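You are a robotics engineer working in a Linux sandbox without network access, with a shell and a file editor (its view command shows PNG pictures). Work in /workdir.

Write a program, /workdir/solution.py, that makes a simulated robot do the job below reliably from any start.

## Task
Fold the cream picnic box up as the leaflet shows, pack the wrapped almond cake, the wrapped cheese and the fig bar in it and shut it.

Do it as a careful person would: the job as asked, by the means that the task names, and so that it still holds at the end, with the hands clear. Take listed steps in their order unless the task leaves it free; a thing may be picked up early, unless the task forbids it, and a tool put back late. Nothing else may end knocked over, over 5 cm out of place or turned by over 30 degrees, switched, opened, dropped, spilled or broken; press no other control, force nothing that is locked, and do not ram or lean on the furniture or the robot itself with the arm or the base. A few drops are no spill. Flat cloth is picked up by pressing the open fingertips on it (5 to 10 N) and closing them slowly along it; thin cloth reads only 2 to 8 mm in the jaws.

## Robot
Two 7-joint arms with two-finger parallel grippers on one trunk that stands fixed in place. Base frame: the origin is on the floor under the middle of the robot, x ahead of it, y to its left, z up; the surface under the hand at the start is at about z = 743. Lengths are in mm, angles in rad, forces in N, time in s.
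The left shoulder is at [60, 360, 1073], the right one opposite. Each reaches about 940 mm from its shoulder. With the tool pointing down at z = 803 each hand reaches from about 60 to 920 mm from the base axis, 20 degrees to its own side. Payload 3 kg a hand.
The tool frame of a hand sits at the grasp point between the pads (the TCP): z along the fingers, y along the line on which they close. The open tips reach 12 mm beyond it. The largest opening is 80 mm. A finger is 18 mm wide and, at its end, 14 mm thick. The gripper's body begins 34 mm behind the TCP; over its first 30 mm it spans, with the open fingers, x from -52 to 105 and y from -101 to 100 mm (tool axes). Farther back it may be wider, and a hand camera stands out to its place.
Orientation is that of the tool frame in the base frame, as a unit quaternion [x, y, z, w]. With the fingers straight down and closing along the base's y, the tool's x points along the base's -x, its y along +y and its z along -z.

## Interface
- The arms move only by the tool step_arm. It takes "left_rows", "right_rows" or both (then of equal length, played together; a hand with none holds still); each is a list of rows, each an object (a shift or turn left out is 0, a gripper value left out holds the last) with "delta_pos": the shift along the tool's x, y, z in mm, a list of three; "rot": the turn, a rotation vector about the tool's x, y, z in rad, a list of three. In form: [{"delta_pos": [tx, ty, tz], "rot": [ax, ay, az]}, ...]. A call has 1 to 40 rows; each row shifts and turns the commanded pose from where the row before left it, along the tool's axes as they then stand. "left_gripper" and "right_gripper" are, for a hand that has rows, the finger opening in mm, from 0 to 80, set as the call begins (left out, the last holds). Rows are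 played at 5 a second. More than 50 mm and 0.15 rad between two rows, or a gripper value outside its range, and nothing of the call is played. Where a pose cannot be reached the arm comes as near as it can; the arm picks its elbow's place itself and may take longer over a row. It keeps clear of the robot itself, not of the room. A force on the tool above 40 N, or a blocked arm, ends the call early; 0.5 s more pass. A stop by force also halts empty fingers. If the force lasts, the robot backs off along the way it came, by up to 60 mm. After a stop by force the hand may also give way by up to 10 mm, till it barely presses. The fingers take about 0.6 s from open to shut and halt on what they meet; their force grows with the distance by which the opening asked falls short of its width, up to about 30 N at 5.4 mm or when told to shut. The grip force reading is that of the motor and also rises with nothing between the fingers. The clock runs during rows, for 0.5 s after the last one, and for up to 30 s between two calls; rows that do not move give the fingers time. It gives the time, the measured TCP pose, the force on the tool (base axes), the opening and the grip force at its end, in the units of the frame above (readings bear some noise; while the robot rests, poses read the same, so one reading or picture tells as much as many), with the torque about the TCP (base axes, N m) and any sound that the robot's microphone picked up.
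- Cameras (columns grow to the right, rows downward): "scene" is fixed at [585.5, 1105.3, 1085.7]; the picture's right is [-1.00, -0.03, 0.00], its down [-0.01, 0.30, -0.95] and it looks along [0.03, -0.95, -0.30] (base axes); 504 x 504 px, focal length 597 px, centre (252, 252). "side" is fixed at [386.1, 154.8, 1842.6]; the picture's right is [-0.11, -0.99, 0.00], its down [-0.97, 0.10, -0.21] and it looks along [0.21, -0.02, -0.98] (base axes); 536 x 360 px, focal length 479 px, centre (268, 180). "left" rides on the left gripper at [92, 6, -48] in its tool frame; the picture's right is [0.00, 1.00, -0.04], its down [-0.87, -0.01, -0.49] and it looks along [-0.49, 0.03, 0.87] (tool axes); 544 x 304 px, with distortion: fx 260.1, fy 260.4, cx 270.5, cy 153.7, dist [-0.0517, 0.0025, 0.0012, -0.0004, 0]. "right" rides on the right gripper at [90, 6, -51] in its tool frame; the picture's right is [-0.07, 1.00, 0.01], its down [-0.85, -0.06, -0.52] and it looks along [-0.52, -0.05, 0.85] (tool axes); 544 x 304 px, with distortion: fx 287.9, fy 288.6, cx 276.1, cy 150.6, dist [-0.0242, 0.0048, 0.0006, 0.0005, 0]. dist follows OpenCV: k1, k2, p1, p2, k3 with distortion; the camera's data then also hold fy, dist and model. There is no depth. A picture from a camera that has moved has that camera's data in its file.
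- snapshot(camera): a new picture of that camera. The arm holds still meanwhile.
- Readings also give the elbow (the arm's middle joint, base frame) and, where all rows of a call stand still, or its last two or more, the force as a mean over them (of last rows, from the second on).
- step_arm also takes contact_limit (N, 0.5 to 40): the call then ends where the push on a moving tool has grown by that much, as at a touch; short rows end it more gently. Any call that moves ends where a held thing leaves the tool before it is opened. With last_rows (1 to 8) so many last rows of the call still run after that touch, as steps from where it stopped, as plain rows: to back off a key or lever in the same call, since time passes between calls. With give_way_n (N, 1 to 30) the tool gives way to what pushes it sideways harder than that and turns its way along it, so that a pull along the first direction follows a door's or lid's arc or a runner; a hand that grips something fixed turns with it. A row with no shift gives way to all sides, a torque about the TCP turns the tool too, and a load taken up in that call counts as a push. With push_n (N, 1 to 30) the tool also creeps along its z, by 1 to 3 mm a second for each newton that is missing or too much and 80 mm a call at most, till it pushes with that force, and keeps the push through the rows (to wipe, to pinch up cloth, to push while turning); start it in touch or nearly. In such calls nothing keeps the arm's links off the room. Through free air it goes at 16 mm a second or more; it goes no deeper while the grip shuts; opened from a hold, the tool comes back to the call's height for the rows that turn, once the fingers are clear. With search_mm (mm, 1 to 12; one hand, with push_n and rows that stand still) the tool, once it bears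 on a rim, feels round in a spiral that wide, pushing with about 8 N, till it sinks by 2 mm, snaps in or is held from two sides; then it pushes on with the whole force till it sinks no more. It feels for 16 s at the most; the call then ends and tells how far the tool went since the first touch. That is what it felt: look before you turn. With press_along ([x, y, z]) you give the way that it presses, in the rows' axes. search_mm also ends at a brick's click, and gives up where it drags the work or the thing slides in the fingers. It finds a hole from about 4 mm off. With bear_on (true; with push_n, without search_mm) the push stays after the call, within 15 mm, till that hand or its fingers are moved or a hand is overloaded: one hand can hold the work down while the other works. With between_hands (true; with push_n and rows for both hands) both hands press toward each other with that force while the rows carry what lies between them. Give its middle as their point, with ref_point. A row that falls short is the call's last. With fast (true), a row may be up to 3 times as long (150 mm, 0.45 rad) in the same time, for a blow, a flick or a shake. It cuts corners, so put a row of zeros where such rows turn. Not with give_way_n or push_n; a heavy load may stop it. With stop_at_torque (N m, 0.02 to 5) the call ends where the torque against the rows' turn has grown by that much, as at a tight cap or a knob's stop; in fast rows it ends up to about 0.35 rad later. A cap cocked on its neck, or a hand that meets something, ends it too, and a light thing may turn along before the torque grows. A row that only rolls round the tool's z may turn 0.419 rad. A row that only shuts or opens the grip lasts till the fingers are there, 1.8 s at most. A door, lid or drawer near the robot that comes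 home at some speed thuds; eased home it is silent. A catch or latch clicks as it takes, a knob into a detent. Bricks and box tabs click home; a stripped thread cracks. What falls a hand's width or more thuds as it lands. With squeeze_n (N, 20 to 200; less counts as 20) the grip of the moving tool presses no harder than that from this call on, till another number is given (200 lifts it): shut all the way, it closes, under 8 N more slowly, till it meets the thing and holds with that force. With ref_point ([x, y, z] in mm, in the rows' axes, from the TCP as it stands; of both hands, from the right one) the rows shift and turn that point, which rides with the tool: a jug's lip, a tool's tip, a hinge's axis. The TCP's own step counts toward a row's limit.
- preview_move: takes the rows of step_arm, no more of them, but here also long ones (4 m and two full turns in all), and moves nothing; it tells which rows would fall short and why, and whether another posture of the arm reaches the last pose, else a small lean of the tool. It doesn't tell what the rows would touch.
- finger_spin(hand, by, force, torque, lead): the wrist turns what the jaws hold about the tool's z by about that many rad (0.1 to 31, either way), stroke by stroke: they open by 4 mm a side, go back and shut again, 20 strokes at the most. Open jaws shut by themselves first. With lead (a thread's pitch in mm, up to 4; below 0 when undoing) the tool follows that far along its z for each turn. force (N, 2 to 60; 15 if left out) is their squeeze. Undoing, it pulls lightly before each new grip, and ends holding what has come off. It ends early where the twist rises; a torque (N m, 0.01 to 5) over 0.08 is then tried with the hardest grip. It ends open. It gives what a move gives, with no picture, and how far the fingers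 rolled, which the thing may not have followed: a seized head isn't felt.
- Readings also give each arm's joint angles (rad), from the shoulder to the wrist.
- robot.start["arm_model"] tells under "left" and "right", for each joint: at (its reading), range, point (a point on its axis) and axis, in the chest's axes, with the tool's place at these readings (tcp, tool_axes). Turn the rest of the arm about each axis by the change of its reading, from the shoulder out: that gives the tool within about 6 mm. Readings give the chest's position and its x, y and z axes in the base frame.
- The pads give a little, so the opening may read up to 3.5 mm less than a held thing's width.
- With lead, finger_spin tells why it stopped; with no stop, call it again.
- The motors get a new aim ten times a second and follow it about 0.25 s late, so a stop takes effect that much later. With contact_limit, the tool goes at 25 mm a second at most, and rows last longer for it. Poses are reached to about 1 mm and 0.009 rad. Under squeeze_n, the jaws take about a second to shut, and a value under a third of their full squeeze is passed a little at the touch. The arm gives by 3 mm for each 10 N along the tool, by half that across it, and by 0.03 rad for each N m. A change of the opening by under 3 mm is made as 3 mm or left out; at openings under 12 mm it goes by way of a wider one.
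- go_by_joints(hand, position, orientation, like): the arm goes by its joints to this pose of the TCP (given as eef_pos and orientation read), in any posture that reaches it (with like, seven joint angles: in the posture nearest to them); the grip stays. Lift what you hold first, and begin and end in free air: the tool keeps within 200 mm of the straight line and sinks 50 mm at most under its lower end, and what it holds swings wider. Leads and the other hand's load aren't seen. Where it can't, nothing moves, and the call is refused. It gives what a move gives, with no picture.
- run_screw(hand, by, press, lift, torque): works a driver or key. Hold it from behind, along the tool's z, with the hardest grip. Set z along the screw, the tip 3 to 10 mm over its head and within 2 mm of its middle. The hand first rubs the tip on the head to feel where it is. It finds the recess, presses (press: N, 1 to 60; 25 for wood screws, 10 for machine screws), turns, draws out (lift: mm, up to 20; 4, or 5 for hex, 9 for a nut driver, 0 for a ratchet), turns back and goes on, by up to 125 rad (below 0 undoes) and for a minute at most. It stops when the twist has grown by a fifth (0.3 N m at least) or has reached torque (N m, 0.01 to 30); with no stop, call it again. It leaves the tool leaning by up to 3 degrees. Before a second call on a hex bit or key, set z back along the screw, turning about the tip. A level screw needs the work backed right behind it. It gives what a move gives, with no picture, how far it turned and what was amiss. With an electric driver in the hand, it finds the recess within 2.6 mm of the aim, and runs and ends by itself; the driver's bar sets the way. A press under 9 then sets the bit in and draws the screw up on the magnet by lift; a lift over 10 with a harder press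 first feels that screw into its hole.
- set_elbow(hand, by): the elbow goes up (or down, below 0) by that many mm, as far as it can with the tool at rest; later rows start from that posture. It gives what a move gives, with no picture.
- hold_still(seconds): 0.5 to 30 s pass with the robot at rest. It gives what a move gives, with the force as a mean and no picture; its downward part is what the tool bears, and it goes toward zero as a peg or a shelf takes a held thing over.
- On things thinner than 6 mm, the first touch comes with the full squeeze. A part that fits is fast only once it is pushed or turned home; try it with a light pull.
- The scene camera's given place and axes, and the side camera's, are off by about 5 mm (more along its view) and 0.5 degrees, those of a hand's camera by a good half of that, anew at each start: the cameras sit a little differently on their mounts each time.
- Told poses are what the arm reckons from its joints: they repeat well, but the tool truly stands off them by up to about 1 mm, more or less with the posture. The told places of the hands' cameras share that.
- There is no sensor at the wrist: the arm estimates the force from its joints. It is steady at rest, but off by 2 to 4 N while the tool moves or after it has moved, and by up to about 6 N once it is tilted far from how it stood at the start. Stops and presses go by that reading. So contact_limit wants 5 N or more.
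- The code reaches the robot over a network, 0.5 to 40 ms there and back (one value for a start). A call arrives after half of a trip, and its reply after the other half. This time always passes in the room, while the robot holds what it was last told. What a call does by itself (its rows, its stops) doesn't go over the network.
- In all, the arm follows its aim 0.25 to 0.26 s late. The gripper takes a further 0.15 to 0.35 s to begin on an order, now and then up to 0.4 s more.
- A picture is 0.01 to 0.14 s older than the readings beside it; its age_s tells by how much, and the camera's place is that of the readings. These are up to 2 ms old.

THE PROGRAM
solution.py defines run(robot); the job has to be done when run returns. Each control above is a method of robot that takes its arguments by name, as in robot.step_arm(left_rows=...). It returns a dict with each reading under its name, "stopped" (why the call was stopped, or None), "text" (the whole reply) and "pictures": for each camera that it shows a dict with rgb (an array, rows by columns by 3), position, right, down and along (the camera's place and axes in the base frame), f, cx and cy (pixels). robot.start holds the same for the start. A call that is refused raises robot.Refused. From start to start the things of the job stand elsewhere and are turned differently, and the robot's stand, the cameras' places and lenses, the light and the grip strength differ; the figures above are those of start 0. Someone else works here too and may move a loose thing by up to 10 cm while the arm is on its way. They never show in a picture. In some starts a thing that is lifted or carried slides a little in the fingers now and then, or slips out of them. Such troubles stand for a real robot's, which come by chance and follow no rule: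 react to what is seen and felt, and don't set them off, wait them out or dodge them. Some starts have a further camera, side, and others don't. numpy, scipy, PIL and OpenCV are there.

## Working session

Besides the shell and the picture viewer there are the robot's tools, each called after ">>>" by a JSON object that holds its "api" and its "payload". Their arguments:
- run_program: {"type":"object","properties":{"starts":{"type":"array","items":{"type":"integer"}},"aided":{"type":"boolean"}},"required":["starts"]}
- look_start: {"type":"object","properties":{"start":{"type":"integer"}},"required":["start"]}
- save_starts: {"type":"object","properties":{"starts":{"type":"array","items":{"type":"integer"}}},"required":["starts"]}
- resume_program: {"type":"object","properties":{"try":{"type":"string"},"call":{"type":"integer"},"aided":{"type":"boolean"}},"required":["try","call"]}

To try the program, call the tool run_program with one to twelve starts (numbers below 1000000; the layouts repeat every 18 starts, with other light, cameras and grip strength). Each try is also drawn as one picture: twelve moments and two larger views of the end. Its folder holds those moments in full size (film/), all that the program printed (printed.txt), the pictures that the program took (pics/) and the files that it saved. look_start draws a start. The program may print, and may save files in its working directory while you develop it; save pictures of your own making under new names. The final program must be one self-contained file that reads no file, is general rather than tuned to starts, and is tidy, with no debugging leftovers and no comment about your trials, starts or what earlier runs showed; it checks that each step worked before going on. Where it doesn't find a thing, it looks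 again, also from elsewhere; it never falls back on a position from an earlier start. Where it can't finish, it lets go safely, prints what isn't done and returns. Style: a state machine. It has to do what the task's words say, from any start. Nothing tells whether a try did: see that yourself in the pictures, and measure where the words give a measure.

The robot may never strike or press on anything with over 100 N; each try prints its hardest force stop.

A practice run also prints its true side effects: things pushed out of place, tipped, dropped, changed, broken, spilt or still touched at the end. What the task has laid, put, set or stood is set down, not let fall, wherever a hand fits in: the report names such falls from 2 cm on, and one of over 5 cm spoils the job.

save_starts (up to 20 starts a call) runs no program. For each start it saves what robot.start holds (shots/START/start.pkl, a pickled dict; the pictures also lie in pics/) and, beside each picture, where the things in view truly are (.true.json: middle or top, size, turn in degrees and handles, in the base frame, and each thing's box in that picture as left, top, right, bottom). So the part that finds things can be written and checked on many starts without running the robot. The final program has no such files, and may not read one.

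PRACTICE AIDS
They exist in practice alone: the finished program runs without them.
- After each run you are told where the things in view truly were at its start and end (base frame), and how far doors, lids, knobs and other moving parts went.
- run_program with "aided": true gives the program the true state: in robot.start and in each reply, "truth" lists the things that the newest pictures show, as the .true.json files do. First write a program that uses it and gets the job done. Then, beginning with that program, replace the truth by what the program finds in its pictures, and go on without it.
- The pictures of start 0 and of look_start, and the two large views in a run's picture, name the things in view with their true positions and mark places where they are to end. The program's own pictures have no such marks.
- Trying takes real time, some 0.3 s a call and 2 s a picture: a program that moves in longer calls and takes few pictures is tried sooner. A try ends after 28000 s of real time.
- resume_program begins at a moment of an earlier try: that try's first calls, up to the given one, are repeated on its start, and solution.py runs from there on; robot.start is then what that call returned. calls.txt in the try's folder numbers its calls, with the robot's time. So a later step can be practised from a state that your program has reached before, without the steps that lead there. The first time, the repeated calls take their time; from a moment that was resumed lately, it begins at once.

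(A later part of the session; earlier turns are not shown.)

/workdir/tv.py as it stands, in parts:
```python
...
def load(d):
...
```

View /workdir/runs/075_start7006/film.png

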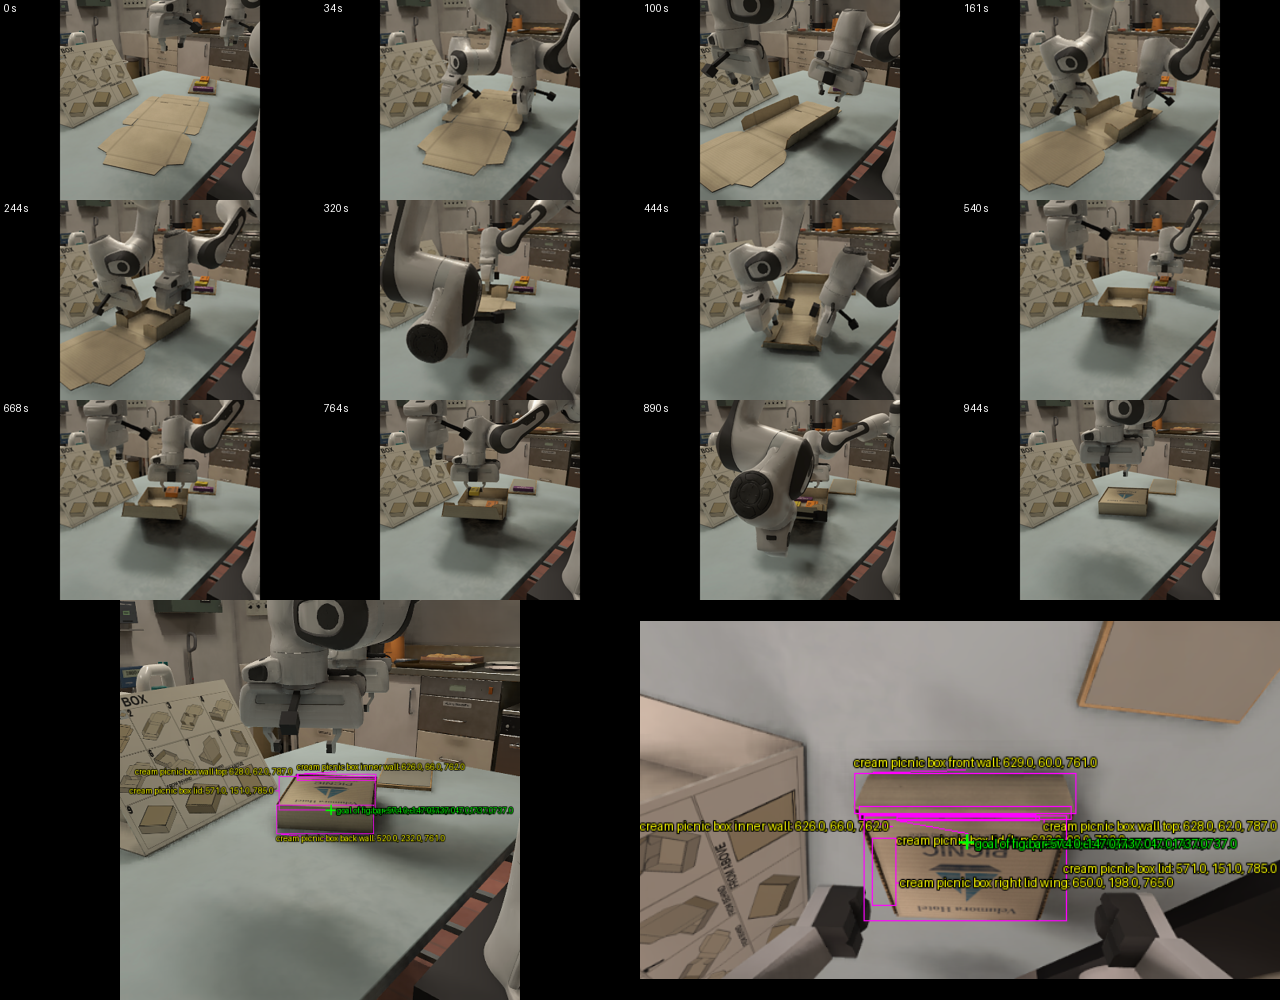

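```bash
cd /workdir && cat src/d_arms.py; cat runs/075_*/printed.txt; ls; ls shots | head -50
```

```text
# ---------------------------------------------------------------- the arms

class Arms:
    """The two hands, moved along lists of TCP poses (position, axes)."""
    MIDDLE_YAW = {LEFT: -65, RIGHT: 105}        # each wrist turns half a circle either way from here

    def __init__(self, robot):
        self.robot, self.reading, self.clicks = robot, dict(robot.start), 0
        self.home = {hand: self.pose(hand) for hand in HANDS}
        self.aim = dict(self.home)
        self.pinching = set()

    def call(self, control, **arguments):
        try:
            reply = getattr(self.robot, control)(**arguments)
        except self.robot.Refused as refusal:
            self.aim = {hand: self.pose(hand) for hand in HANDS}
            raise Setback(f"the robot refused: {refusal}")
        self.reading.update(reply)
        self.clicks += sum(line.count("click") for line in re.findall("heard:.*", reply["text"]))
        return reply

    def pose(self, hand):
        axes = Rotation.from_quat(self.reading[hand + "_orientation"]).as_matrix()
        return np.array(self.reading[hand + "_eef_pos"], float), axes

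    def point(self, hand, tool_point=TIP):
        position, axes = self.pose(hand)
        return position + axes @ tool_point

    def gap(self, hand):
        return self.reading[hand + "_finger_gap"]

    def grip_force(self, hand):
        return self.reading[hand + "_gripper_force"]

    def lag(self, hand):
        """How far the hand has stayed above its aim."""
        return self.pose(hand)[0][2] - self.aim[hand][0][2]

    def shifted(self, hand, shift):
        position, axes = self.aim[hand]
        return position + shift, axes

    def coordinates(self, hand, pose):
        """A pose as position, lean and yaw: blended in these, the wrist never winds past its stops."""
        turn = pose[1] @ DOWN
        quaternion = Rotation.from_matrix(turn).as_quat()
        yaw = wrap(2 * np.degrees(np.arctan2(*quaternion[2:])), self.MIDDLE_YAW[hand])
        return np.array([*pose[0], *np.degrees(rotvec(turn @ rot(Z, -yaw))[:2]), yaw])

    def plan(self, paths, step, turn):
        """The hands' poses row by row, at most step and turn apart."""
        rows, here = [], np.array([self.coordinates(hand, self.aim[hand]) for hand in paths])
        for index in range(max(map(len, paths.values()))):
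            there = np.array([self.coordinates(hand, path[min(index, len(path) - 1)]) for hand, path in paths.items()])
            change = there - here
            length = max(*np.linalg.norm(change[:, :3], axis=1) / step,
                         *(np.linalg.norm(change[:, 3:5], axis=1) + abs(change[:, 5])) / turn)
            for row in np.linspace(here, there, int(length) + 2)[1:]:
                rows.append({hand: (c[:3], rot((*c[3:5], 0), 1) @ rot(Z, c[5]) @ DOWN) for hand, c in zip(paths, row)})
            here = there
        return rows

    def move(self, paths, step=40, turn=8, gap=None, free=False):
        """Play {hand: poses}. A stop is a setback, and so is a pose out of reach or card that slips from a pinch.

        A free move ends clear of everything: it may fall short, and the aim, which drifts, is reckoned anew there."""
        rows, bridge, jaws = self.plan(paths, step, turn), [], {}
        if gap is not None:
            jaws = {hand + "_gripper": float(np.clip(gap, 0, 80)) for hand in paths}
            self.pinching -= set(paths)
        while rows:
            batch = {hand + "_rows": [self.row_to(hand, row[hand]) for row in rows[:40]] for hand in paths}
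            reply = self.call("step_arm", **batch, **jaws)
            stopped = reply.get("stopped")
            short = re.search(r"out of reach.*?row (\d+).*?short by ([\d.]+) mm and ([\d.]+) rad", reply["text"])
            played = 40
            if stopped or short:
                self.aim.update({hand: self.pose(hand) for hand in (HANDS if stopped else paths)})
            if stopped:
                require("held thing left" in stopped, stopped)
                played = int(re.search(r"row (\d+)|$", stopped)[1] or 40)
            elif short:
                require(free or (float(short[2]) <= 8 and float(short[3]) <= 0.06), short[0])
                played = int(short[1])
            require(all(map(self.holds_card, self.pinching)), "the card has slipped out of the fingers")
            rows = rows[max(played, len(bridge), 1):]
            if rows:
                bridge = self.plan({hand: [rows[0][hand]] for hand in paths}, step, turn)
                rows = bridge + rows[1:]
        if free:
            self.aim.update({hand: (self.pose(hand)[0], self.aim[hand][1]) for hand in paths})

    def row_to(self, hand, pose):
        position, axes = self.aim[hand]
        self.aim[hand] = pose
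        return {"delta_pos": ((pose[0] - position) @ axes).tolist(), "rot": rotvec(axes.T @ pose[1]).tolist()}

    def go(self, hand, *poses, **options):
        self.move({hand: poses}, **options)

    def grip(self, hand, gap):
        self.go(hand, self.aim[hand], gap=gap)

    def holds_card(self, hand):
        return 1 < self.gap(hand) < 14

    def pinch(self, hand):
        self.grip(hand, 0)
        require(self.holds_card(hand), f"the {hand} hand has missed the card")
        self.pinching.add(hand)

    def unwind(self, hand):
        """Bring an arm whose upper arm has twisted round back to the plain posture, the elbow up."""
        if abs(self.reading[hand + "_joint angles"][2]) < 0.5:
            return
        position, axes = self.aim[hand]
        bearing = np.arctan2(*(position[:2] - SHOULDER[hand])[::-1])
        twist = bearing - np.radians(self.coordinates(hand, self.aim[hand])[5])
        mirror = 1 if hand == RIGHT else -1
        with suppress(Setback):
            self.call("go_by_joints", hand=hand, like=[mirror * bearing, 0.5, 0, 1.9, 0, 0.9, mirror * twist],
                      position=position.tolist(), orientation=Rotation.from_matrix(axes).as_quat().tolist())

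    def set_elbow(self, hand, height):
        with suppress(Setback):
            self.call("set_elbow", hand=hand, by=float(height - self.reading[hand + "_elbow"][2]))

    def withdraw(self, hand, back, up=0):
        """Draw the hand back along its fingers, then raise it."""
        away = -back * self.aim[hand][1][:, 2]
        self.go(hand, self.shifted(hand, away), self.shifted(hand, away + up * Z), step=20, free=True)

    def part(self, distance):
        """Move the hands away from each other, level."""
        way = (self.point(LEFT) - self.point(RIGHT)) * (1, 1, 0)
        way *= distance / np.linalg.norm(way)
        self.move({LEFT: [self.shifted(LEFT, way)], RIGHT: [self.shifted(RIGHT, -way)]}, step=8, free=True)

    def touch_down(self, *hands):
        """Lower these hands in small steps until each stays behind its aim, resting on what is under it."""
        free_lag = {hand: self.lag(hand) for hand in hands}
        for _ in range(12):
            self.move({hand: [self.shifted(hand, -1.5 * Z)] for hand in hands})
            hands = [hand for hand in hands if self.lag(hand) - free_lag[hand] < 2]
            if not hands:
                return
        raise Setback("the table is not where it seemed")

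    def wait(self, seconds):
        self.call("hold_still", seconds=seconds)


Stance = namedtuple("Stance", "x z lean up push bear finger swivel roll", defaults=(0,) * 7)
# Two opposite panels, the left hand's first: their crease and depth, the moment that folds them (N mm), how far the
# arms give across them (mm/N), the angle to push them to, and the angle that they must keep after springing back.
Pair = namedtuple("Pair", "panels crease depth moment give top enough")
SIDES = Pair(("far side", "near side"), SIDE_X, SIDE_DEPTH, 270, 0.527, 131, 68)
WINGS = Pair(("far wing", "near wing"), WING_X, WING_DEPTH, 220, 0.38, 153, 82)


class Squeeze:
    """Both open hands, mirrored, with the flanks of their fingers on the outer edges of two opposite panels.

    A stance places the contact at (x, z), up above the fingertips, on the finger at that y (0: on both). The hand
    leans outward, swivels about the vertical and rolls about x. It pushes inward and bears down with the given
    forces by aiming past the contact as far as the arm gives. A dict gives each hand a stance of its own."""
    SIGN = {LEFT: 1, RIGHT: -1}

    def __init__(self, arms, frame, pair, table_level):
        self.arms, self.frame, self.pair, self.table_level = arms, frame, pair, table_level
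        self.give = np.array([[pair.give, 0, 0.12], [0, 0, 0], [0.13, 0, 0.45]])
        self.edge = pair.crease + pair.depth - 0.5
        self.rest = {}

    def pose(self, hand, stance, frame=None):
        s, stance = self.SIGN[hand], stance[hand] if isinstance(stance, dict) else stance
        point = (s * stance.x, stance.finger, stance.z + self.table_level[hand])
        turn = rot(Z, s * stance.swivel) @ rot(Y, s * stance.lean) @ rot(X, stance.roll)
        contact = (s * FINGER_HALF, stance.finger, TIP[2] - stance.up)
        return (frame or self.frame).pose(point - self.give @ (s * stance.push, 0, stance.bear), turn, contact)

    def go(self, *stances, **options):
        self.arms.move({hand: [self.pose(hand, stance) for stance in stances] for hand in HANDS}, **options)

    def carry(self, stance, frames):
        self.arms.move({hand: [self.pose(hand, stance, f) for f in frames] for hand in HANDS}, step=10, turn=2.5)
        self.frame = frames[-1]

    def contact(self, hand, up=0):
        return self.frame.local(self.arms.point(hand, (self.SIGN[hand] * FINGER_HALF, 0, TIP[2] - up)))

    def check_hold(self, stance):
        """With nothing between them, the hands close in to their aims."""
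        span = self.contact(LEFT, stance.up)[0] - self.contact(RIGHT, stance.up)[0]
        require(span > 2 * stance.x - 1.2 * self.pair.give * stance.push, "the card has slipped from between the hands")

    def outside(self, angle, reach):
        """(x, z) on the outer face of a panel folded by angle, that far from its crease."""
        return (self.pair.crease + reach * cosd(angle) + CARD / 2 * sind(angle),
                CARD / 2 + reach * sind(angle) - CARD / 2 * cosd(angle))

    def buckling(self, angle, lean, moment, most):
        """The stance that pushes a panel's edge toward its crease hard enough to bend it."""
        x, z = self.outside(angle, self.pair.depth)
        return Stance(x, z, min(lean, 0), 12, min(most, moment / (z - CARD / 2) + 5 * cosd(angle)), 5 * sind(angle))

    def ease(self, first, last):
        """Let the new creases set, then follow the panels as they spring back; gives the last stance."""
        stances = [Stance(*self.outside(angle, self.pair.depth), 0, 12, 2) for angle in sweep(first, last, 3)]
        self.arms.wait(3)
        self.go(*stances)
        return stances[-1]

    def pushing(self, angle, share=1.0, clear=(0, 0)):
        """The stances that push creased panels on: by their edges, and past upright with the tips on their faces.

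        The edges lie high on the fingers, so a panel that runs ahead waits at upright for the other. From there on the
        tips also press toward the creases, so that the table keeps the box from sliding. A panel that is folded far
        enough is only backed up at its foot. With clear, the hands stand that far outward and upward."""
        _, crease, depth, moment, _, _, enough = self.pair
        stances, alone = {}, max(self.rest.values()) >= enough
        up = min(17 if alone else depth - 21, self.outside(min(self.rest.values()), depth)[1] - 4)
        for hand, rest in self.rest.items():
            fold = max(angle, rest + 10)
            load = share * min(1, (fold - rest) / 25)
            if rest >= enough:
                stance = Stance(crease + CARD / 2, max(5.5, depth - 43), push=share * np.interp(angle, (60, 90), (0, 6)))
            elif fold < 90:
                push = (moment / depth + 2 * cosd(fold)) / sind(fold)
                stance = Stance(*self.outside(fold, depth), 0, up, load * push, load * 2)
            else:
                across, along = load * moment / (depth - up), load * np.interp(fold, (90, 100), (2, 2 if alone else 6))
                stance = Stance(*self.outside(fold, depth - up), np.clip(0.8 * (fold - 93), 0, 20), 0,
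                                across * sind(fold) + along * cosd(fold), along * sind(fold) - across * cosd(fold))
            stances[hand] = stance._replace(x=stance.x + clear[0], z=stance.z + clear[1])
        return stances

    def hover(self, folds):
        """Bring the hands over the table beside the two creased panels."""
        self.rest = {hand: folds[panel] for hand, panel in zip(HANDS, self.pair.panels)}
        stances = [self.pushing(0, clear=(26, height)) for height in (130, 60)]
        for hand in HANDS:
            self.arms.go(hand, *[self.pose(hand, stance) for stance in stances], gap=70, free=True)

    def nip(self, frames):
        """Take the panels lightly between the hands, and carry them along these frames."""
        self.go(self.pushing(0, clear=(26, -4)), step=10, free=True)
        self.go(self.pushing(0, clear=(6, -4)), self.pushing(0), step=3)
        self.carry(self.pushing(0), frames)

    def overfold(self, end):
        """Push the panels over, let the creases set, and ease back to end."""
        top = self.pair.top
        self.go(*[self.pushing(a) for a in (*sweep(min(self.rest.values()) + 10, 89, 3), 90, 90, 90, 90)])
        self.go(*[self.pushing(a) for a in sweep(92, top, 3)])
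        self.arms.wait(4)
        self.go(*[self.pushing(a, max(0, 1 - (top - a) / 35)) for a in sweep(top, end, 8)])
The almond cake has not come up.
av.py
b.py
cam.py
e.sh
e1.py
ed.py
f1.py
f2.py
fb.py
fo.py
fv.py
g1.py
g2.py
g3.py
g4.py
g5.py
g6.py
gv.py
h1.py
hv.py
jv.py
kin.py
l.sh
lib0.py
lib1.py
m1.py
m2.py
mk.py
mv.py
ortho_all.py
pics
pv.py
qv.py
runs
s1.py
s2.py
s3.py
s4.py
sh.py
shots
solution.py
src
src_058
src_062
src_064
src_065
src_069
src_075
start0
sv.py
t.py
t1.py
t10.py
t11.py
t12.py
t2.py
t3.py
t4.py
t5.py
t6.py
t7.py
t8.py
t9.py
truth.py
tv.py
v
v1.py
v2.py
v3.py
v4.py
vl.py
w1.py
x1.py
x2.py
x3.py
x4.py
x5.py
0
1
10
1001
1002
11
12
13
14
15
16
17
18
2
21
26
3
3012
3013
3015
3023
34
35
39
4
44
5
5003
6
7
8
9
```

```bash
cd /workdir && ls shots/0 shots/0/pics && python3 -c "
import json
d=json.load(open('shots/0/pics/'+[f for f in __import__('os').listdir('shots/0/pics') if 'scene' in f and 'true' in f][0]))
print(type(d))
for t in (d if isinstance(d,list) else d.get('things',d)):
    if 'leaflet' in str(t): print(t)
"; ls runs/075_start7006 runs/075_start7006/pics | head -80
```

```text
shots/0:
pics
start.pkl

shots/0/pics:
000_left.json
000_left.png
000_left.true.json
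000_right.json
000_right.png
000_right.true.json
000_scene.json
000_scene.png
000_scene.true.json
000_side.json
000_side.png
000_side.true.json
<class 'dict'>
runs/075_start7006:
calls.txt
film
film.png
pics
printed.txt
solution.py

runs/075_start7006/pics:
000_left.json
000_left.png
000_right.json
000_right.png
000_scene.json
000_scene.png
000_side.json
000_side.png
001_scene.json
001_scene.png
005_left.json
005_left.png
007_right.json
007_right.png
008_scene.json
008_scene.png
011_left.json
011_left.png
013_right.json
013_right.png
014_scene.json
014_scene.png
019_scene.json
019_scene.png
041_left.json
041_left.png
043_right.json
043_right.png
044_scene.json
044_scene.png
049_scene.json
049_scene.png
065_left.json
065_left.png
067_right.json
067_right.png
068_scene.json
068_scene.png
070_scene.json
070_scene.png
090_left.json
090_left.png
092_right.json
092_right.png
093_scene.json
093_scene.png
095_scene.json
095_scene.png
111_right.json
111_right.png
114_right.json
114_right.png
115_scene.json
115_scene.png
127_right.json
127_right.png
131_right.json
131_right.png
132_scene.json
132_scene.png
166_left.json
166_left.png
168_right.json
168_right.png
169_scene.json
169_scene.png
172_scene.json
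172_scene.png
181_left.json
181_left.png
183_right.json
```

```bash
cd /workdir && sed -n 1,420p src/e_job.py
```

```text
# ---------------------------------------------------------------- the job

TRAY_PLACE = (500, 305, 3)      # (x, y, yaw) at which both arms reach all round the tray
LID_PLACE = (575, 150, 32)      # the same for the lid
SLOTS = {CAKE: (-34, 32, 90), CHEESE: (38, 32, 90), FIG_BAR: (22, -47, 0)}     # (x, y, yaw) in the tray
BACK_EARS = {"far back ear": 170, "near back ear": 157}         # the angles to push them to
FRONT_EARS = {"near front ear": 125, "far front ear": 125}
RIM_TURN = rot(Z, 180)          # the right hand across the front wall, its camera away from the robot
FRONT_TURN = rot(X, 30) @ rot(Z, 90)        # the right hand along the front wall, leaning away from the lid
LOCKED = {"front": 90, "top": 81, "inner": 98}
WING_MIDDLE = 254
BOX_ENDS = np.array([(0, FRONT_Y, 0), (0, FLAP_Y, 0)])


class Job:
    """The state machine. Each state is a method that names the next one.

    The find and check states look at how far the job has come and choose the step that is due. The others do that
    step and hand back to them. After a setback the hands let go, and the box is looked for again."""

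    def __init__(self, robot):
        self.arms = Arms(robot)
        self.mounts = {camera: np.zeros(6) for camera in (*HANDS, SCENE)}
        self.lens = {}
        for hand in HANDS:
            picture, (position, axes) = robot.start["pictures"][hand], self.arms.pose(hand)
            self.lens[hand] = (picture["position"] - position) @ axes, picture["along"] @ axes
        self.table_level = {hand: 0.0 for hand in HANDS}
        self.box, self.folds, self.blank_views, self.casts = Frame((570, 190, NOMINAL_TABLE), 0), {}, [], {}
        self.locked = self.folded_up = self.carrying = False
        self.food, self.to_pack, self.room = None, list(SLOTS), {}
        self.state, self.attempt = "find_blank", 0

    def run(self):
        visits = Counter()
        while self.state != "done":
            step = self.state, len(self.to_pack)
            visits[step] += 1
            self.attempt = visits[step]
            if self.attempt > (12 if self.state.startswith(("find", "check", "recover")) else 4):
                self.state = "give_up"
            try:
                self.state = getattr(self, self.state)()
            except Setback as setback:
                print(f"{self.state}: {setback}")
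                self.state = "recover"

    # ---- setbacks

    def let_go(self):
        """Put back what is carried, and draw both hands clear; one that steadies the box goes last."""
        if self.carrying:
            self.carrying = False
            self.arms.go(RIGHT, self.arms.shifted(RIGHT, 70 * Z), self.food.grip(75), step=20, free=True)
            self.set_down(self.food.frame)
        heights = {hand: self.arms.point(hand)[2] - self.box.origin[2] for hand in HANDS}
        if max(heights.values()) < 100 and not self.arms.pinching:
            self.arms.part(35)
        for hand in sorted(HANDS, key=lambda hand: hand in self.arms.pinching):
            if self.arms.gap(hand) < 14:
                self.arms.grip(hand, 30)
            self.arms.withdraw(hand, 40, max(0, 260 - heights[hand]))
        for hand in (RIGHT, LEFT):
            self.arms.go(hand, self.arms.home[hand], free=True)
            self.arms.unwind(hand)

    def recover(self):
        self.let_go()
        if not self.folds:
            return "find_blank"
        self.box_has_moved()
        return "check_lid" if self.locked else "check_tray"

    def give_up(self):
        undone = [] if self.folded_up else ["folding the box"]
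        undone += [f"packing the {name}" for name in self.to_pack] + ["shutting the lid"]
        print("Not done:", ", ".join(undone))
        try:
            self.let_go()
        except Setback as setback:
            print(f"The hands may not be clear: {setback}")
        return "done"

    # ---- looking

    def view(self, camera):
        if camera in HANDS:
            self.arms.wait(0.5)
        return View(camera, self.arms.call("snapshot", camera=camera)["pictures"][camera], self.mounts)

    def look(self, targets, distance, slant):
        """Views for {hand: (point, yaw)}: its camera looks at the point from that distance, slant off the vertical."""
        paths = {}
        for hand, (point, yaw) in targets.items():
            place, along = self.lens[hand]
            axes = rot(Z, yaw) @ rot(Y, np.degrees(np.arccos(along[2])) - slant) @ DOWN
            paths[hand] = [(point - axes @ (place + distance * along), axes)]
        self.arms.move(paths, gap=80, free=True)
        for hand in targets:
            self.arms.unwind(hand)
        return [self.view(hand) for hand in targets]

    def survey(self, left, right, slant=43):
        """Views from all cameras; each hand looks at (a point of the box, from that yaw)."""
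        targets = {hand: (self.box.world(point), yaw) for hand, (point, yaw) in zip(HANDS, (left, right))}
        return self.look(targets, 330, slant) + [self.view(SCENE)]

    def survey_tray(self):
        return self.survey(((0, 60, 0), self.box.yaw - 90), ((0, -60, 0), self.box.yaw + 90))

    def sight(self, views, frame, folds, loose=(), **options):
        sighting = Sighting(views, BOX, frame, folds, loose, **options)
        require(sighting.agreement() > 0.36, "the box does not look as expected")
        self.box, self.folds = sighting.frame, sighting.values

    def measure(self, views, *panels):
        """Update the box's frame and the angles of these panels."""
        unsure = [name for panel in panels for name in carried_by(panel)]
        frame = Sighting(views, BOX, self.box, self.folds, ignored=unsure, reaches=(28, 14, 7, 4)).frame
        folds = dict(self.folds)
        for panel in panels:
            folds.update(likeliest(views, frame, folds, panel, self.guesses(panel)))
        self.sight(views, frame, folds, [panel for panel in panels if not panel.endswith("ear")], reaches=(8, 4, 3))

    def guesses(self, panel):
        """The angles at which a panel may stand, with those of the panels that it has been folded together with."""
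        if panel == "front" and "top" in self.folds:
            rolls = [{"top": 0, "inner": 0}, {"top": 55, "inner": 45}]
            return [{"front": angle, **roll} for angle in sweep(35, 70, 2.5) for roll in rolls] + [LOCKED]
        if panel == "back" and self.folds.get("lid", 0) > 0:
            return [{"back": back, "lid": lid} for back in sweep(0, 90, 10) for lid in sweep(0, 90, 10)]
        return [{panel: angle} for angle in sweep(-7.5, 105, 2.5)]

    def short_of(self, panels, angle):
        return [panel for panel in panels if self.folds.get(panel, 0) < angle]

    def box_has_moved(self):
        """Whether the scene camera shows the box elsewhere; if so, its frame follows."""
        scene = self.view(SCENE)
        here = Sighting([scene], BOX, self.box, self.folds, reaches=(2,))
        best = Sighting([scene], BOX, scan_for_box(scene, self.box, self.folds, 180, 60), self.folds)
        shift = np.linalg.norm(self.box.local(best.frame.world(BOX_ENDS)) - BOX_ENDS, axis=1).max()
        moved = shift > 12 and best.agreement() > max(here.agreement() + 0.2, 0.4)
        if moved:
            self.box = best.frame
        return moved

    def check_box_in_place(self):
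        require(not self.box_has_moved(), "the box has been moved")

    def pinch(self, hand, approach, grip):
        self.arms.go(hand, approach, gap=54, free=True)
        self.check_box_in_place()
        self.arms.go(hand, grip, step=15)
        self.arms.pinch(hand)

    def release(self, hand):
        self.arms.grip(hand, 40)
        self.arms.withdraw(hand, 40, 60)

    # ---- the flat blank

    def find_blank(self):
        def candidates():
            yield self.view(SCENE)
            for y in (230, 120):
                yield from self.look({LEFT: (np.array([600, y, NOMINAL_TABLE]), -20)}, 520, 15)

        for view in candidates():
            frame = scan_for_box(view, Frame((570, 190, NOMINAL_TABLE), 0), {}, 240, 88)
            sighting = Sighting([view], BOX, frame, {}, height_doubt=10)
            if sighting.agreement() > 0.55:
                break
        else:
            raise Setback("the flat box is not to be seen")
        self.box = sighting.frame
        views = self.survey(((0, 110, 0), -90), ((0, -20, 0), 90))
        views += self.survey(((0, 200, 0), -15), ((0, -90, 0), 15), slant=30)
        self.mounts.update({camera: np.zeros(6) for camera in self.mounts})
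        self.sight(views, self.box, {}, height_doubt=10, calibrate=True, reaches=(30, 12, 6, 3))
        require(all(Sighting(part, BOX, self.box, {}, reaches=(2,)).agreement() > 0.6 for part in (views[:3], views[3:])),
                "the views of the flat box disagree")
        self.blank_views = views
        self.casts = {camera: card_cast([v for v in views if v.camera == camera], self.box) for camera in self.mounts}
        return "crease_sides" if self.room_between_arms() > 5 else "turn_blank"

    def room_between_arms(self):
        """The angle by which the near side lies to the right of the left arm when that reaches for the far side."""
        x, y = self.box.world((SIDE_X + SIDE_DEPTH, 0, 0))[:2] - SHOULDER[LEFT]
        return self.box.yaw - np.degrees(np.arctan2(y, x))

    def turn_blank(self):
        """Push the lid's end of the blank toward the robot, so that it swings round its other end."""
        squeeze = Squeeze(self.arms, self.box.at((0, 225, 0)), WINGS, self.table_level)
        beside = Stance(squeeze.edge + 8, 5, -12)
        self.arms.go(RIGHT, self.arms.shifted(RIGHT, -120 * Y), free=True)
        self.arms.go(LEFT, *[squeeze.pose(LEFT, beside._replace(x=x, z=z)) for x, z in ((60, 120), (beside.x, 40))], gap=0)
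        self.check_box_in_place()
        self.arms.go(LEFT, squeeze.pose(LEFT, beside), step=6)
        self.arms.touch_down(LEFT)
        beside = beside._replace(z=squeeze.contact(LEFT)[2] + 0.9)
        self.arms.go(LEFT, squeeze.pose(LEFT, beside._replace(z=beside.z + 1)))
        turns = sweep(0, 15 - self.room_between_arms(), 1)
        self.arms.go(LEFT, *[squeeze.pose(LEFT, beside, squeeze.frame.swung((0, -370, 0), yaw=a)) for a in turns])
        self.arms.withdraw(LEFT, 40, 100)
        return "find_blank"

    def crease_sides(self):
        """Take the blank by its side edges, carry it to the work place, and squeeze it till both creases buckle."""
        squeeze = Squeeze(self.arms, self.box, SIDES, self.table_level)
        edge = squeeze.edge
        beside = Stance(edge + 6, 4, -2.5)
        self.arms.move({LEFT: [self.box.pose((100, 200, 200))], RIGHT: [self.box.pose((-170, -90, 60))]}, free=True)
        self.arms.go(RIGHT, squeeze.pose(RIGHT, beside._replace(z=20)), step=20)
        self.arms.go(LEFT, self.box.pose((130, 0, 140)), squeeze.pose(LEFT, beside._replace(z=20)), step=25)
        self.check_box_in_place()
        squeeze.go(beside, step=5, free=True)
        self.arms.touch_down(*HANDS)
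        levels = [squeeze.contact(hand)[2] for hand in HANDS]
        self.table_level.update(zip(HANDS, levels - np.mean(levels)))
        squeeze.frame = self.box = self.box.at((0, 0, np.mean(levels)))
        squeeze.go(beside._replace(z=1.8), step=1.5, free=True)
        self.sight(self.blank_views, self.box, {}, calibrate=True, reaches=(6, 3))
        squeeze.frame = self.box
        lifted, held = Stance(edge, 6, -2.5, push=7), Stance(edge, 20, -8, up=12, push=9)
        squeeze.go(beside._replace(z=0.5), Stance(edge + 0.5, 0.5, -2.5), lifted._replace(z=1), lifted, step=1.5)
        # The edges walk up the fingers: the blank hangs on one finger of each hand while the other takes hold deeper.
        squeeze.go(Stance(edge, 6, -2.5, push=7, finger=42, swivel=3),
                   Stance(edge, 28, -2.5, push=7, finger=42, swivel=3, roll=15),
                   Stance(edge, 28, -2.5, push=7, finger=42, roll=15),
                   Stance(edge, 20, -2.5, up=14, push=8, finger=-42, swivel=-3, roll=15),
                   Stance(edge, 28, -2.5, up=14, push=8, finger=-42, swivel=-3, roll=-7),
                   Stance(edge, 28, -2.5, up=14, push=8, finger=-42, roll=-7),
                   held, step=4, turn=2.3)
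        squeeze.check_hold(held)
        squeeze.carry(held, [self.box.toward(TRAY_PLACE, share) for share in sweep(0, 1, 0.1)])
        squeeze.check_hold(held)
        self.box, self.folds = squeeze.frame, dict.fromkeys(SIDES.panels, 36)
        squeeze.go(held._replace(z=16, push=16), squeeze.buckling(18, -8, 270, 24), step=1.5)
        squeeze.go(*[squeeze.buckling(a, (a - 44) / 3, min(330, 15 * a), 24) for a in sweep(20, 62, 3)])
        eased = squeeze.ease(60, 36)
        squeeze.go(eased._replace(x=edge + 5), Stance(edge, 130), step=20)
        return "check_tray"

    # ---- the tray

    def check_tray(self):
        self.measure(self.survey_tray(), *SIDES.panels, *BACK_EARS)
        if len(self.short_of(SIDES.panels, 8)) == 2:
            self.folds = {}
            return "find_blank"
        if self.short_of(SIDES.panels, SIDES.enough) and len(self.short_of(BACK_EARS, 30)) == 2:
            return "raise_sides"
        if not self.box.near(TRAY_PLACE):
            return "move_box"
        return "fold_back_ears" if self.short_of(BACK_EARS, 83) else "hold_tray"

    def raise_sides(self):
        squeeze = Squeeze(self.arms, self.box, SIDES, self.table_level)
        self.arms.move({LEFT: [self.box.pose((150, 200, 200))], RIGHT: [self.box.pose((-170, -190, 170))]}, free=True)
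        squeeze.hover(self.folds)
        self.check_box_in_place()
        squeeze.nip([self.box.toward(TRAY_PLACE, share) for share in sweep(0, 1, 0.34)])
        self.box = squeeze.frame
        self.folds.update(dict.fromkeys(SIDES.panels, 76))
        squeeze.overfold(66)
        squeeze.go(Stance(135, 25), Stance(140, 130), step=20)
        return "check_tray"

    def side_grip(self, sign, y, tilt, reach=27, lift=0, lean=10):
        """The pose that pinches the far (sign 1) or the near side wall, the camera over the tray."""
        wall = rot(Y, sign * lean)
        point = (sign * SIDE_X, y, CARD / 2 + lift) + wall @ (0, 0, reach)
        return self.box.pose(point, wall @ rot(X, -tilt) @ rot(Z, -90 * sign))

    def near_grip(self, reach=27, **changes):
        return self.side_grip(-1, -60, -10, reach, **changes)

    def far_grip(self, reach=27, **changes):
        return self.side_grip(1, 60, 15, reach, **changes)

    def rim_grip(self, reach=20, lift=0):
        return self.box.pose((0, RIM_Y, reach + lift), RIM_TURN)

    def carry_box(self, frames):
        """The poses of the right hand that take the box, which it pinches, along these frames."""
        position, axes = self.arms.aim[RIGHT]
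        return [(frame.world(self.box.local(position)), frame.axes @ self.box.axes.T @ axes) for frame in frames]

    def move_box(self):
        place, grip = (LID_PLACE, self.rim_grip) if self.locked else (TRAY_PLACE, self.near_grip)
        self.arms.go(LEFT, self.arms.shifted(LEFT, 100 * Y + 40 * Z), free=True)
        self.pinch(RIGHT, grip(100), grip())
        frames = [self.box.toward(place, share) for share in sweep(0, 1, 0.1)]
        self.arms.go(RIGHT, *self.carry_box([frame.at(3 * Z) for frame in frames] + frames[-1:]), step=12, turn=2.5)
        self.box = frames[-1]
        self.release(RIGHT)
        return "check_lid" if self.locked else "check_tray"

    def fold_ear(self, hand, ear, top):
        """Sweep an ear inward past square with the shut fingers, and let its crease set."""
        side, _, (_, end, _), _ = PANELS[ear]
        sign, wall = PANELS[side][2][0], self.folds[side]
        wall_is_free = sign == end

        def behind(angle, lift=0):
            """The fingers lean with a free wall and slide toward it, lest they push it upright and drive the ear into
            the floor. They turn a narrow flank to such a wall, and to the leaflet on the far side."""
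            if wall_is_free:
                height, yaw = 18, 15
                reach, lean = np.interp(angle, (15, 90), (52, 29)), np.interp(angle, (95, 135), (14, 0))
            else:
                height, yaw = 30, np.interp(angle, (-25, 60), (20, 90)) if sign > 0 else -90
                reach, lean = 36, 0
            x = SIDE_X + (height - CARD) * cosd(wall) + 15 * cosd(angle) - reach * sind(angle)
            y = EAR_Y + reach * cosd(angle) + 15 * sind(angle)
            turn = rot(Y, sign * lean) @ rot(X, -10 * end) @ rot(Z, yaw)
            return self.box.pose((sign * x, end * y, height + lift), turn)

        self.arms.go(hand, behind(-30, 70), gap=0, free=True)
        self.arms.go(hand, *[behind(a) for a in sweep(-30, top, 8)], step=20)
        self.folds[ear] = 0.575 * top
        self.arms.wait(4)
        self.arms.go(hand, *[behind(a) for a in sweep(top, 50, 18)], behind(50, 80), step=20)

    def fold_back_ears(self):
        self.pinch(RIGHT, self.near_grip(110), self.near_grip())
        for ear in self.short_of(BACK_EARS, 83):
            self.fold_ear(LEFT, ear, BACK_EARS[ear])
        self.release(RIGHT)
        return "check_tray"

    # ---- the front wall

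    def hold_tray(self):
        self.pinch(LEFT, self.far_grip(110), self.far_grip())
        self.folds["far side"] = 80
        return "check_front" if "front" in self.folds else "fold_front_ears"

    def check_front(self):
        target = self.box.world((-20, -110, 30))
        views = [self.look({RIGHT: (target, self.box.yaw + yaw)}, 290, 40)[0] for yaw in (90, 20)]
        self.measure(views + [self.view(SCENE)], "front", *FRONT_EARS)
        if self.folds["front"] > 80:
            return "straddle_front"
        if self.folds["front"] > 35:
            return "roll_front"
        return "fold_front_ears" if self.short_of(FRONT_EARS, 58) else "raise_front"

    def fold_front_ears(self):
        for ear in self.short_of(FRONT_EARS, 58):
            self.fold_ear(RIGHT, ear, FRONT_EARS[ear])
        return "check_front"

    def raise_front(self):
        """Lift the tray by its far wall, slip a finger under the front wall's edge and swing it up."""
        def pad(y, z):
            return self.box.pose((55, y, z), rot(X, 25), (0, -22, -4))

        def under(angle, reach):
            return pad(*folded("front", (0, FRONT_Y - reach, 0), {"front": angle})[1:])

        self.arms.go(RIGHT, pad(-226, 100), gap=44, free=True)
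        self.arms.go(LEFT, self.far_grip(lift=32), step=6)
        self.arms.go(RIGHT, pad(-226, 26), step=12)
        self.arms.go(RIGHT, pad(-211, 26), step=5)
        self.arms.move({LEFT: [self.far_grip(lift=lift) for lift in np.linspace(32, 0, 8)],
                        RIGHT: [under(a, 109) for a in np.linspace(14, 22, 8)]})
        self.arms.go(RIGHT, *[under(a, 107) for a in sweep(25, 92, 4)])
        self.folds.update(front=48)
        self.arms.wait(3)
        self.arms.go(RIGHT, *[under(a, 108) for a in sweep(88, 46, 6)], pad(-190, 76), pad(-200, 130))
        return "check_front"

    def roll_front(self):
        """Push the front wall up and roll it over, one finger keeping the near side wall upright."""
        def straddle(x, y, z, tilt):
            return self.box.pose((x + 80 * sind(40) * cosd(tilt), y, z), rot(Z, 40) @ rot(X, -tilt), (-FINGER_HALF, -40, 12))

        def rising(angle):
            return straddle(-128, -110 - 109 * cosd(angle), 109 * sind(angle) - 14, np.interp(angle, (50, 80), (20, 37)))

        def rolling(angle):
            reach = np.interp(angle, (50, 95), (43, 55))
            _, y, z = folded("top", (0, TOP_Y - reach, 0), {"front": 90, "top": angle})
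            return straddle(-99.3, y, z, max(2, np.degrees(np.arcsin((z - 46) / 80))))

        self.arms.move({LEFT: [self.far_grip(lean=1)], RIGHT: [straddle(-128, -205, 150, 20)]}, step=25)
        if self.folds.get("top", 0) < 25:
            self.arms.go(RIGHT, straddle(-128, -205, 66, 20), step=25, free=True)
            self.arms.go(RIGHT, *[rising(a) for a in sweep(50, 90, 5)], straddle(-128, -106, 95, 37))
        else:
            self.arms.go(RIGHT, straddle(-128, -150, 95, 37), straddle(-128, -106, 95, 37), step=15)
        self.arms.go(RIGHT, straddle(-99, -104, 95, 37), step=5)
        self.folds.update(front=52, top=55, inner=45)
        self.arms.go(RIGHT, *[rolling(a) for a in sweep(6, 102, 6)])

        position, axes = self.arms.aim[RIGHT]
        x, y, z = self.box.local(position + axes @ (0, -46.5, 12))

        def pinning(yaw, gap=80):
            return self.box.pose((x, y, z), rot(Z, yaw), (0, -gap / 2 - 6.5, 12))

        self.arms.go(RIGHT, *[pinning(yaw) for yaw in sweep(47, 180, 7.5)])
        for gap in np.linspace(80, y + 98, 7)[1:]:
            self.arms.go(RIGHT, pinning(180, gap), gap=gap)
        self.arms.go(RIGHT, self.astride(y / 2 - 57.5, 32, -6), step=3)
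        self.arms.go(RIGHT, self.astride(-94, 24, -10), gap=30)
        return "lock_front"

    def astride(self, y, z, tilt):
        """The pose with a finger on either side of the rolled wall."""
        return self.box.pose((-50, y, z), rot(X, tilt) @ RIM_TURN)

    def straddle_front(self):
        self.arms.go(LEFT, self.far_grip(lean=1))
        self.arms.go(RIGHT, self.astride(RIM_Y, 100, 0), gap=50, free=True)
        self.arms.go(RIGHT, self.astride(RIM_Y, 24, 0), step=15)
        return "lock_front"
```

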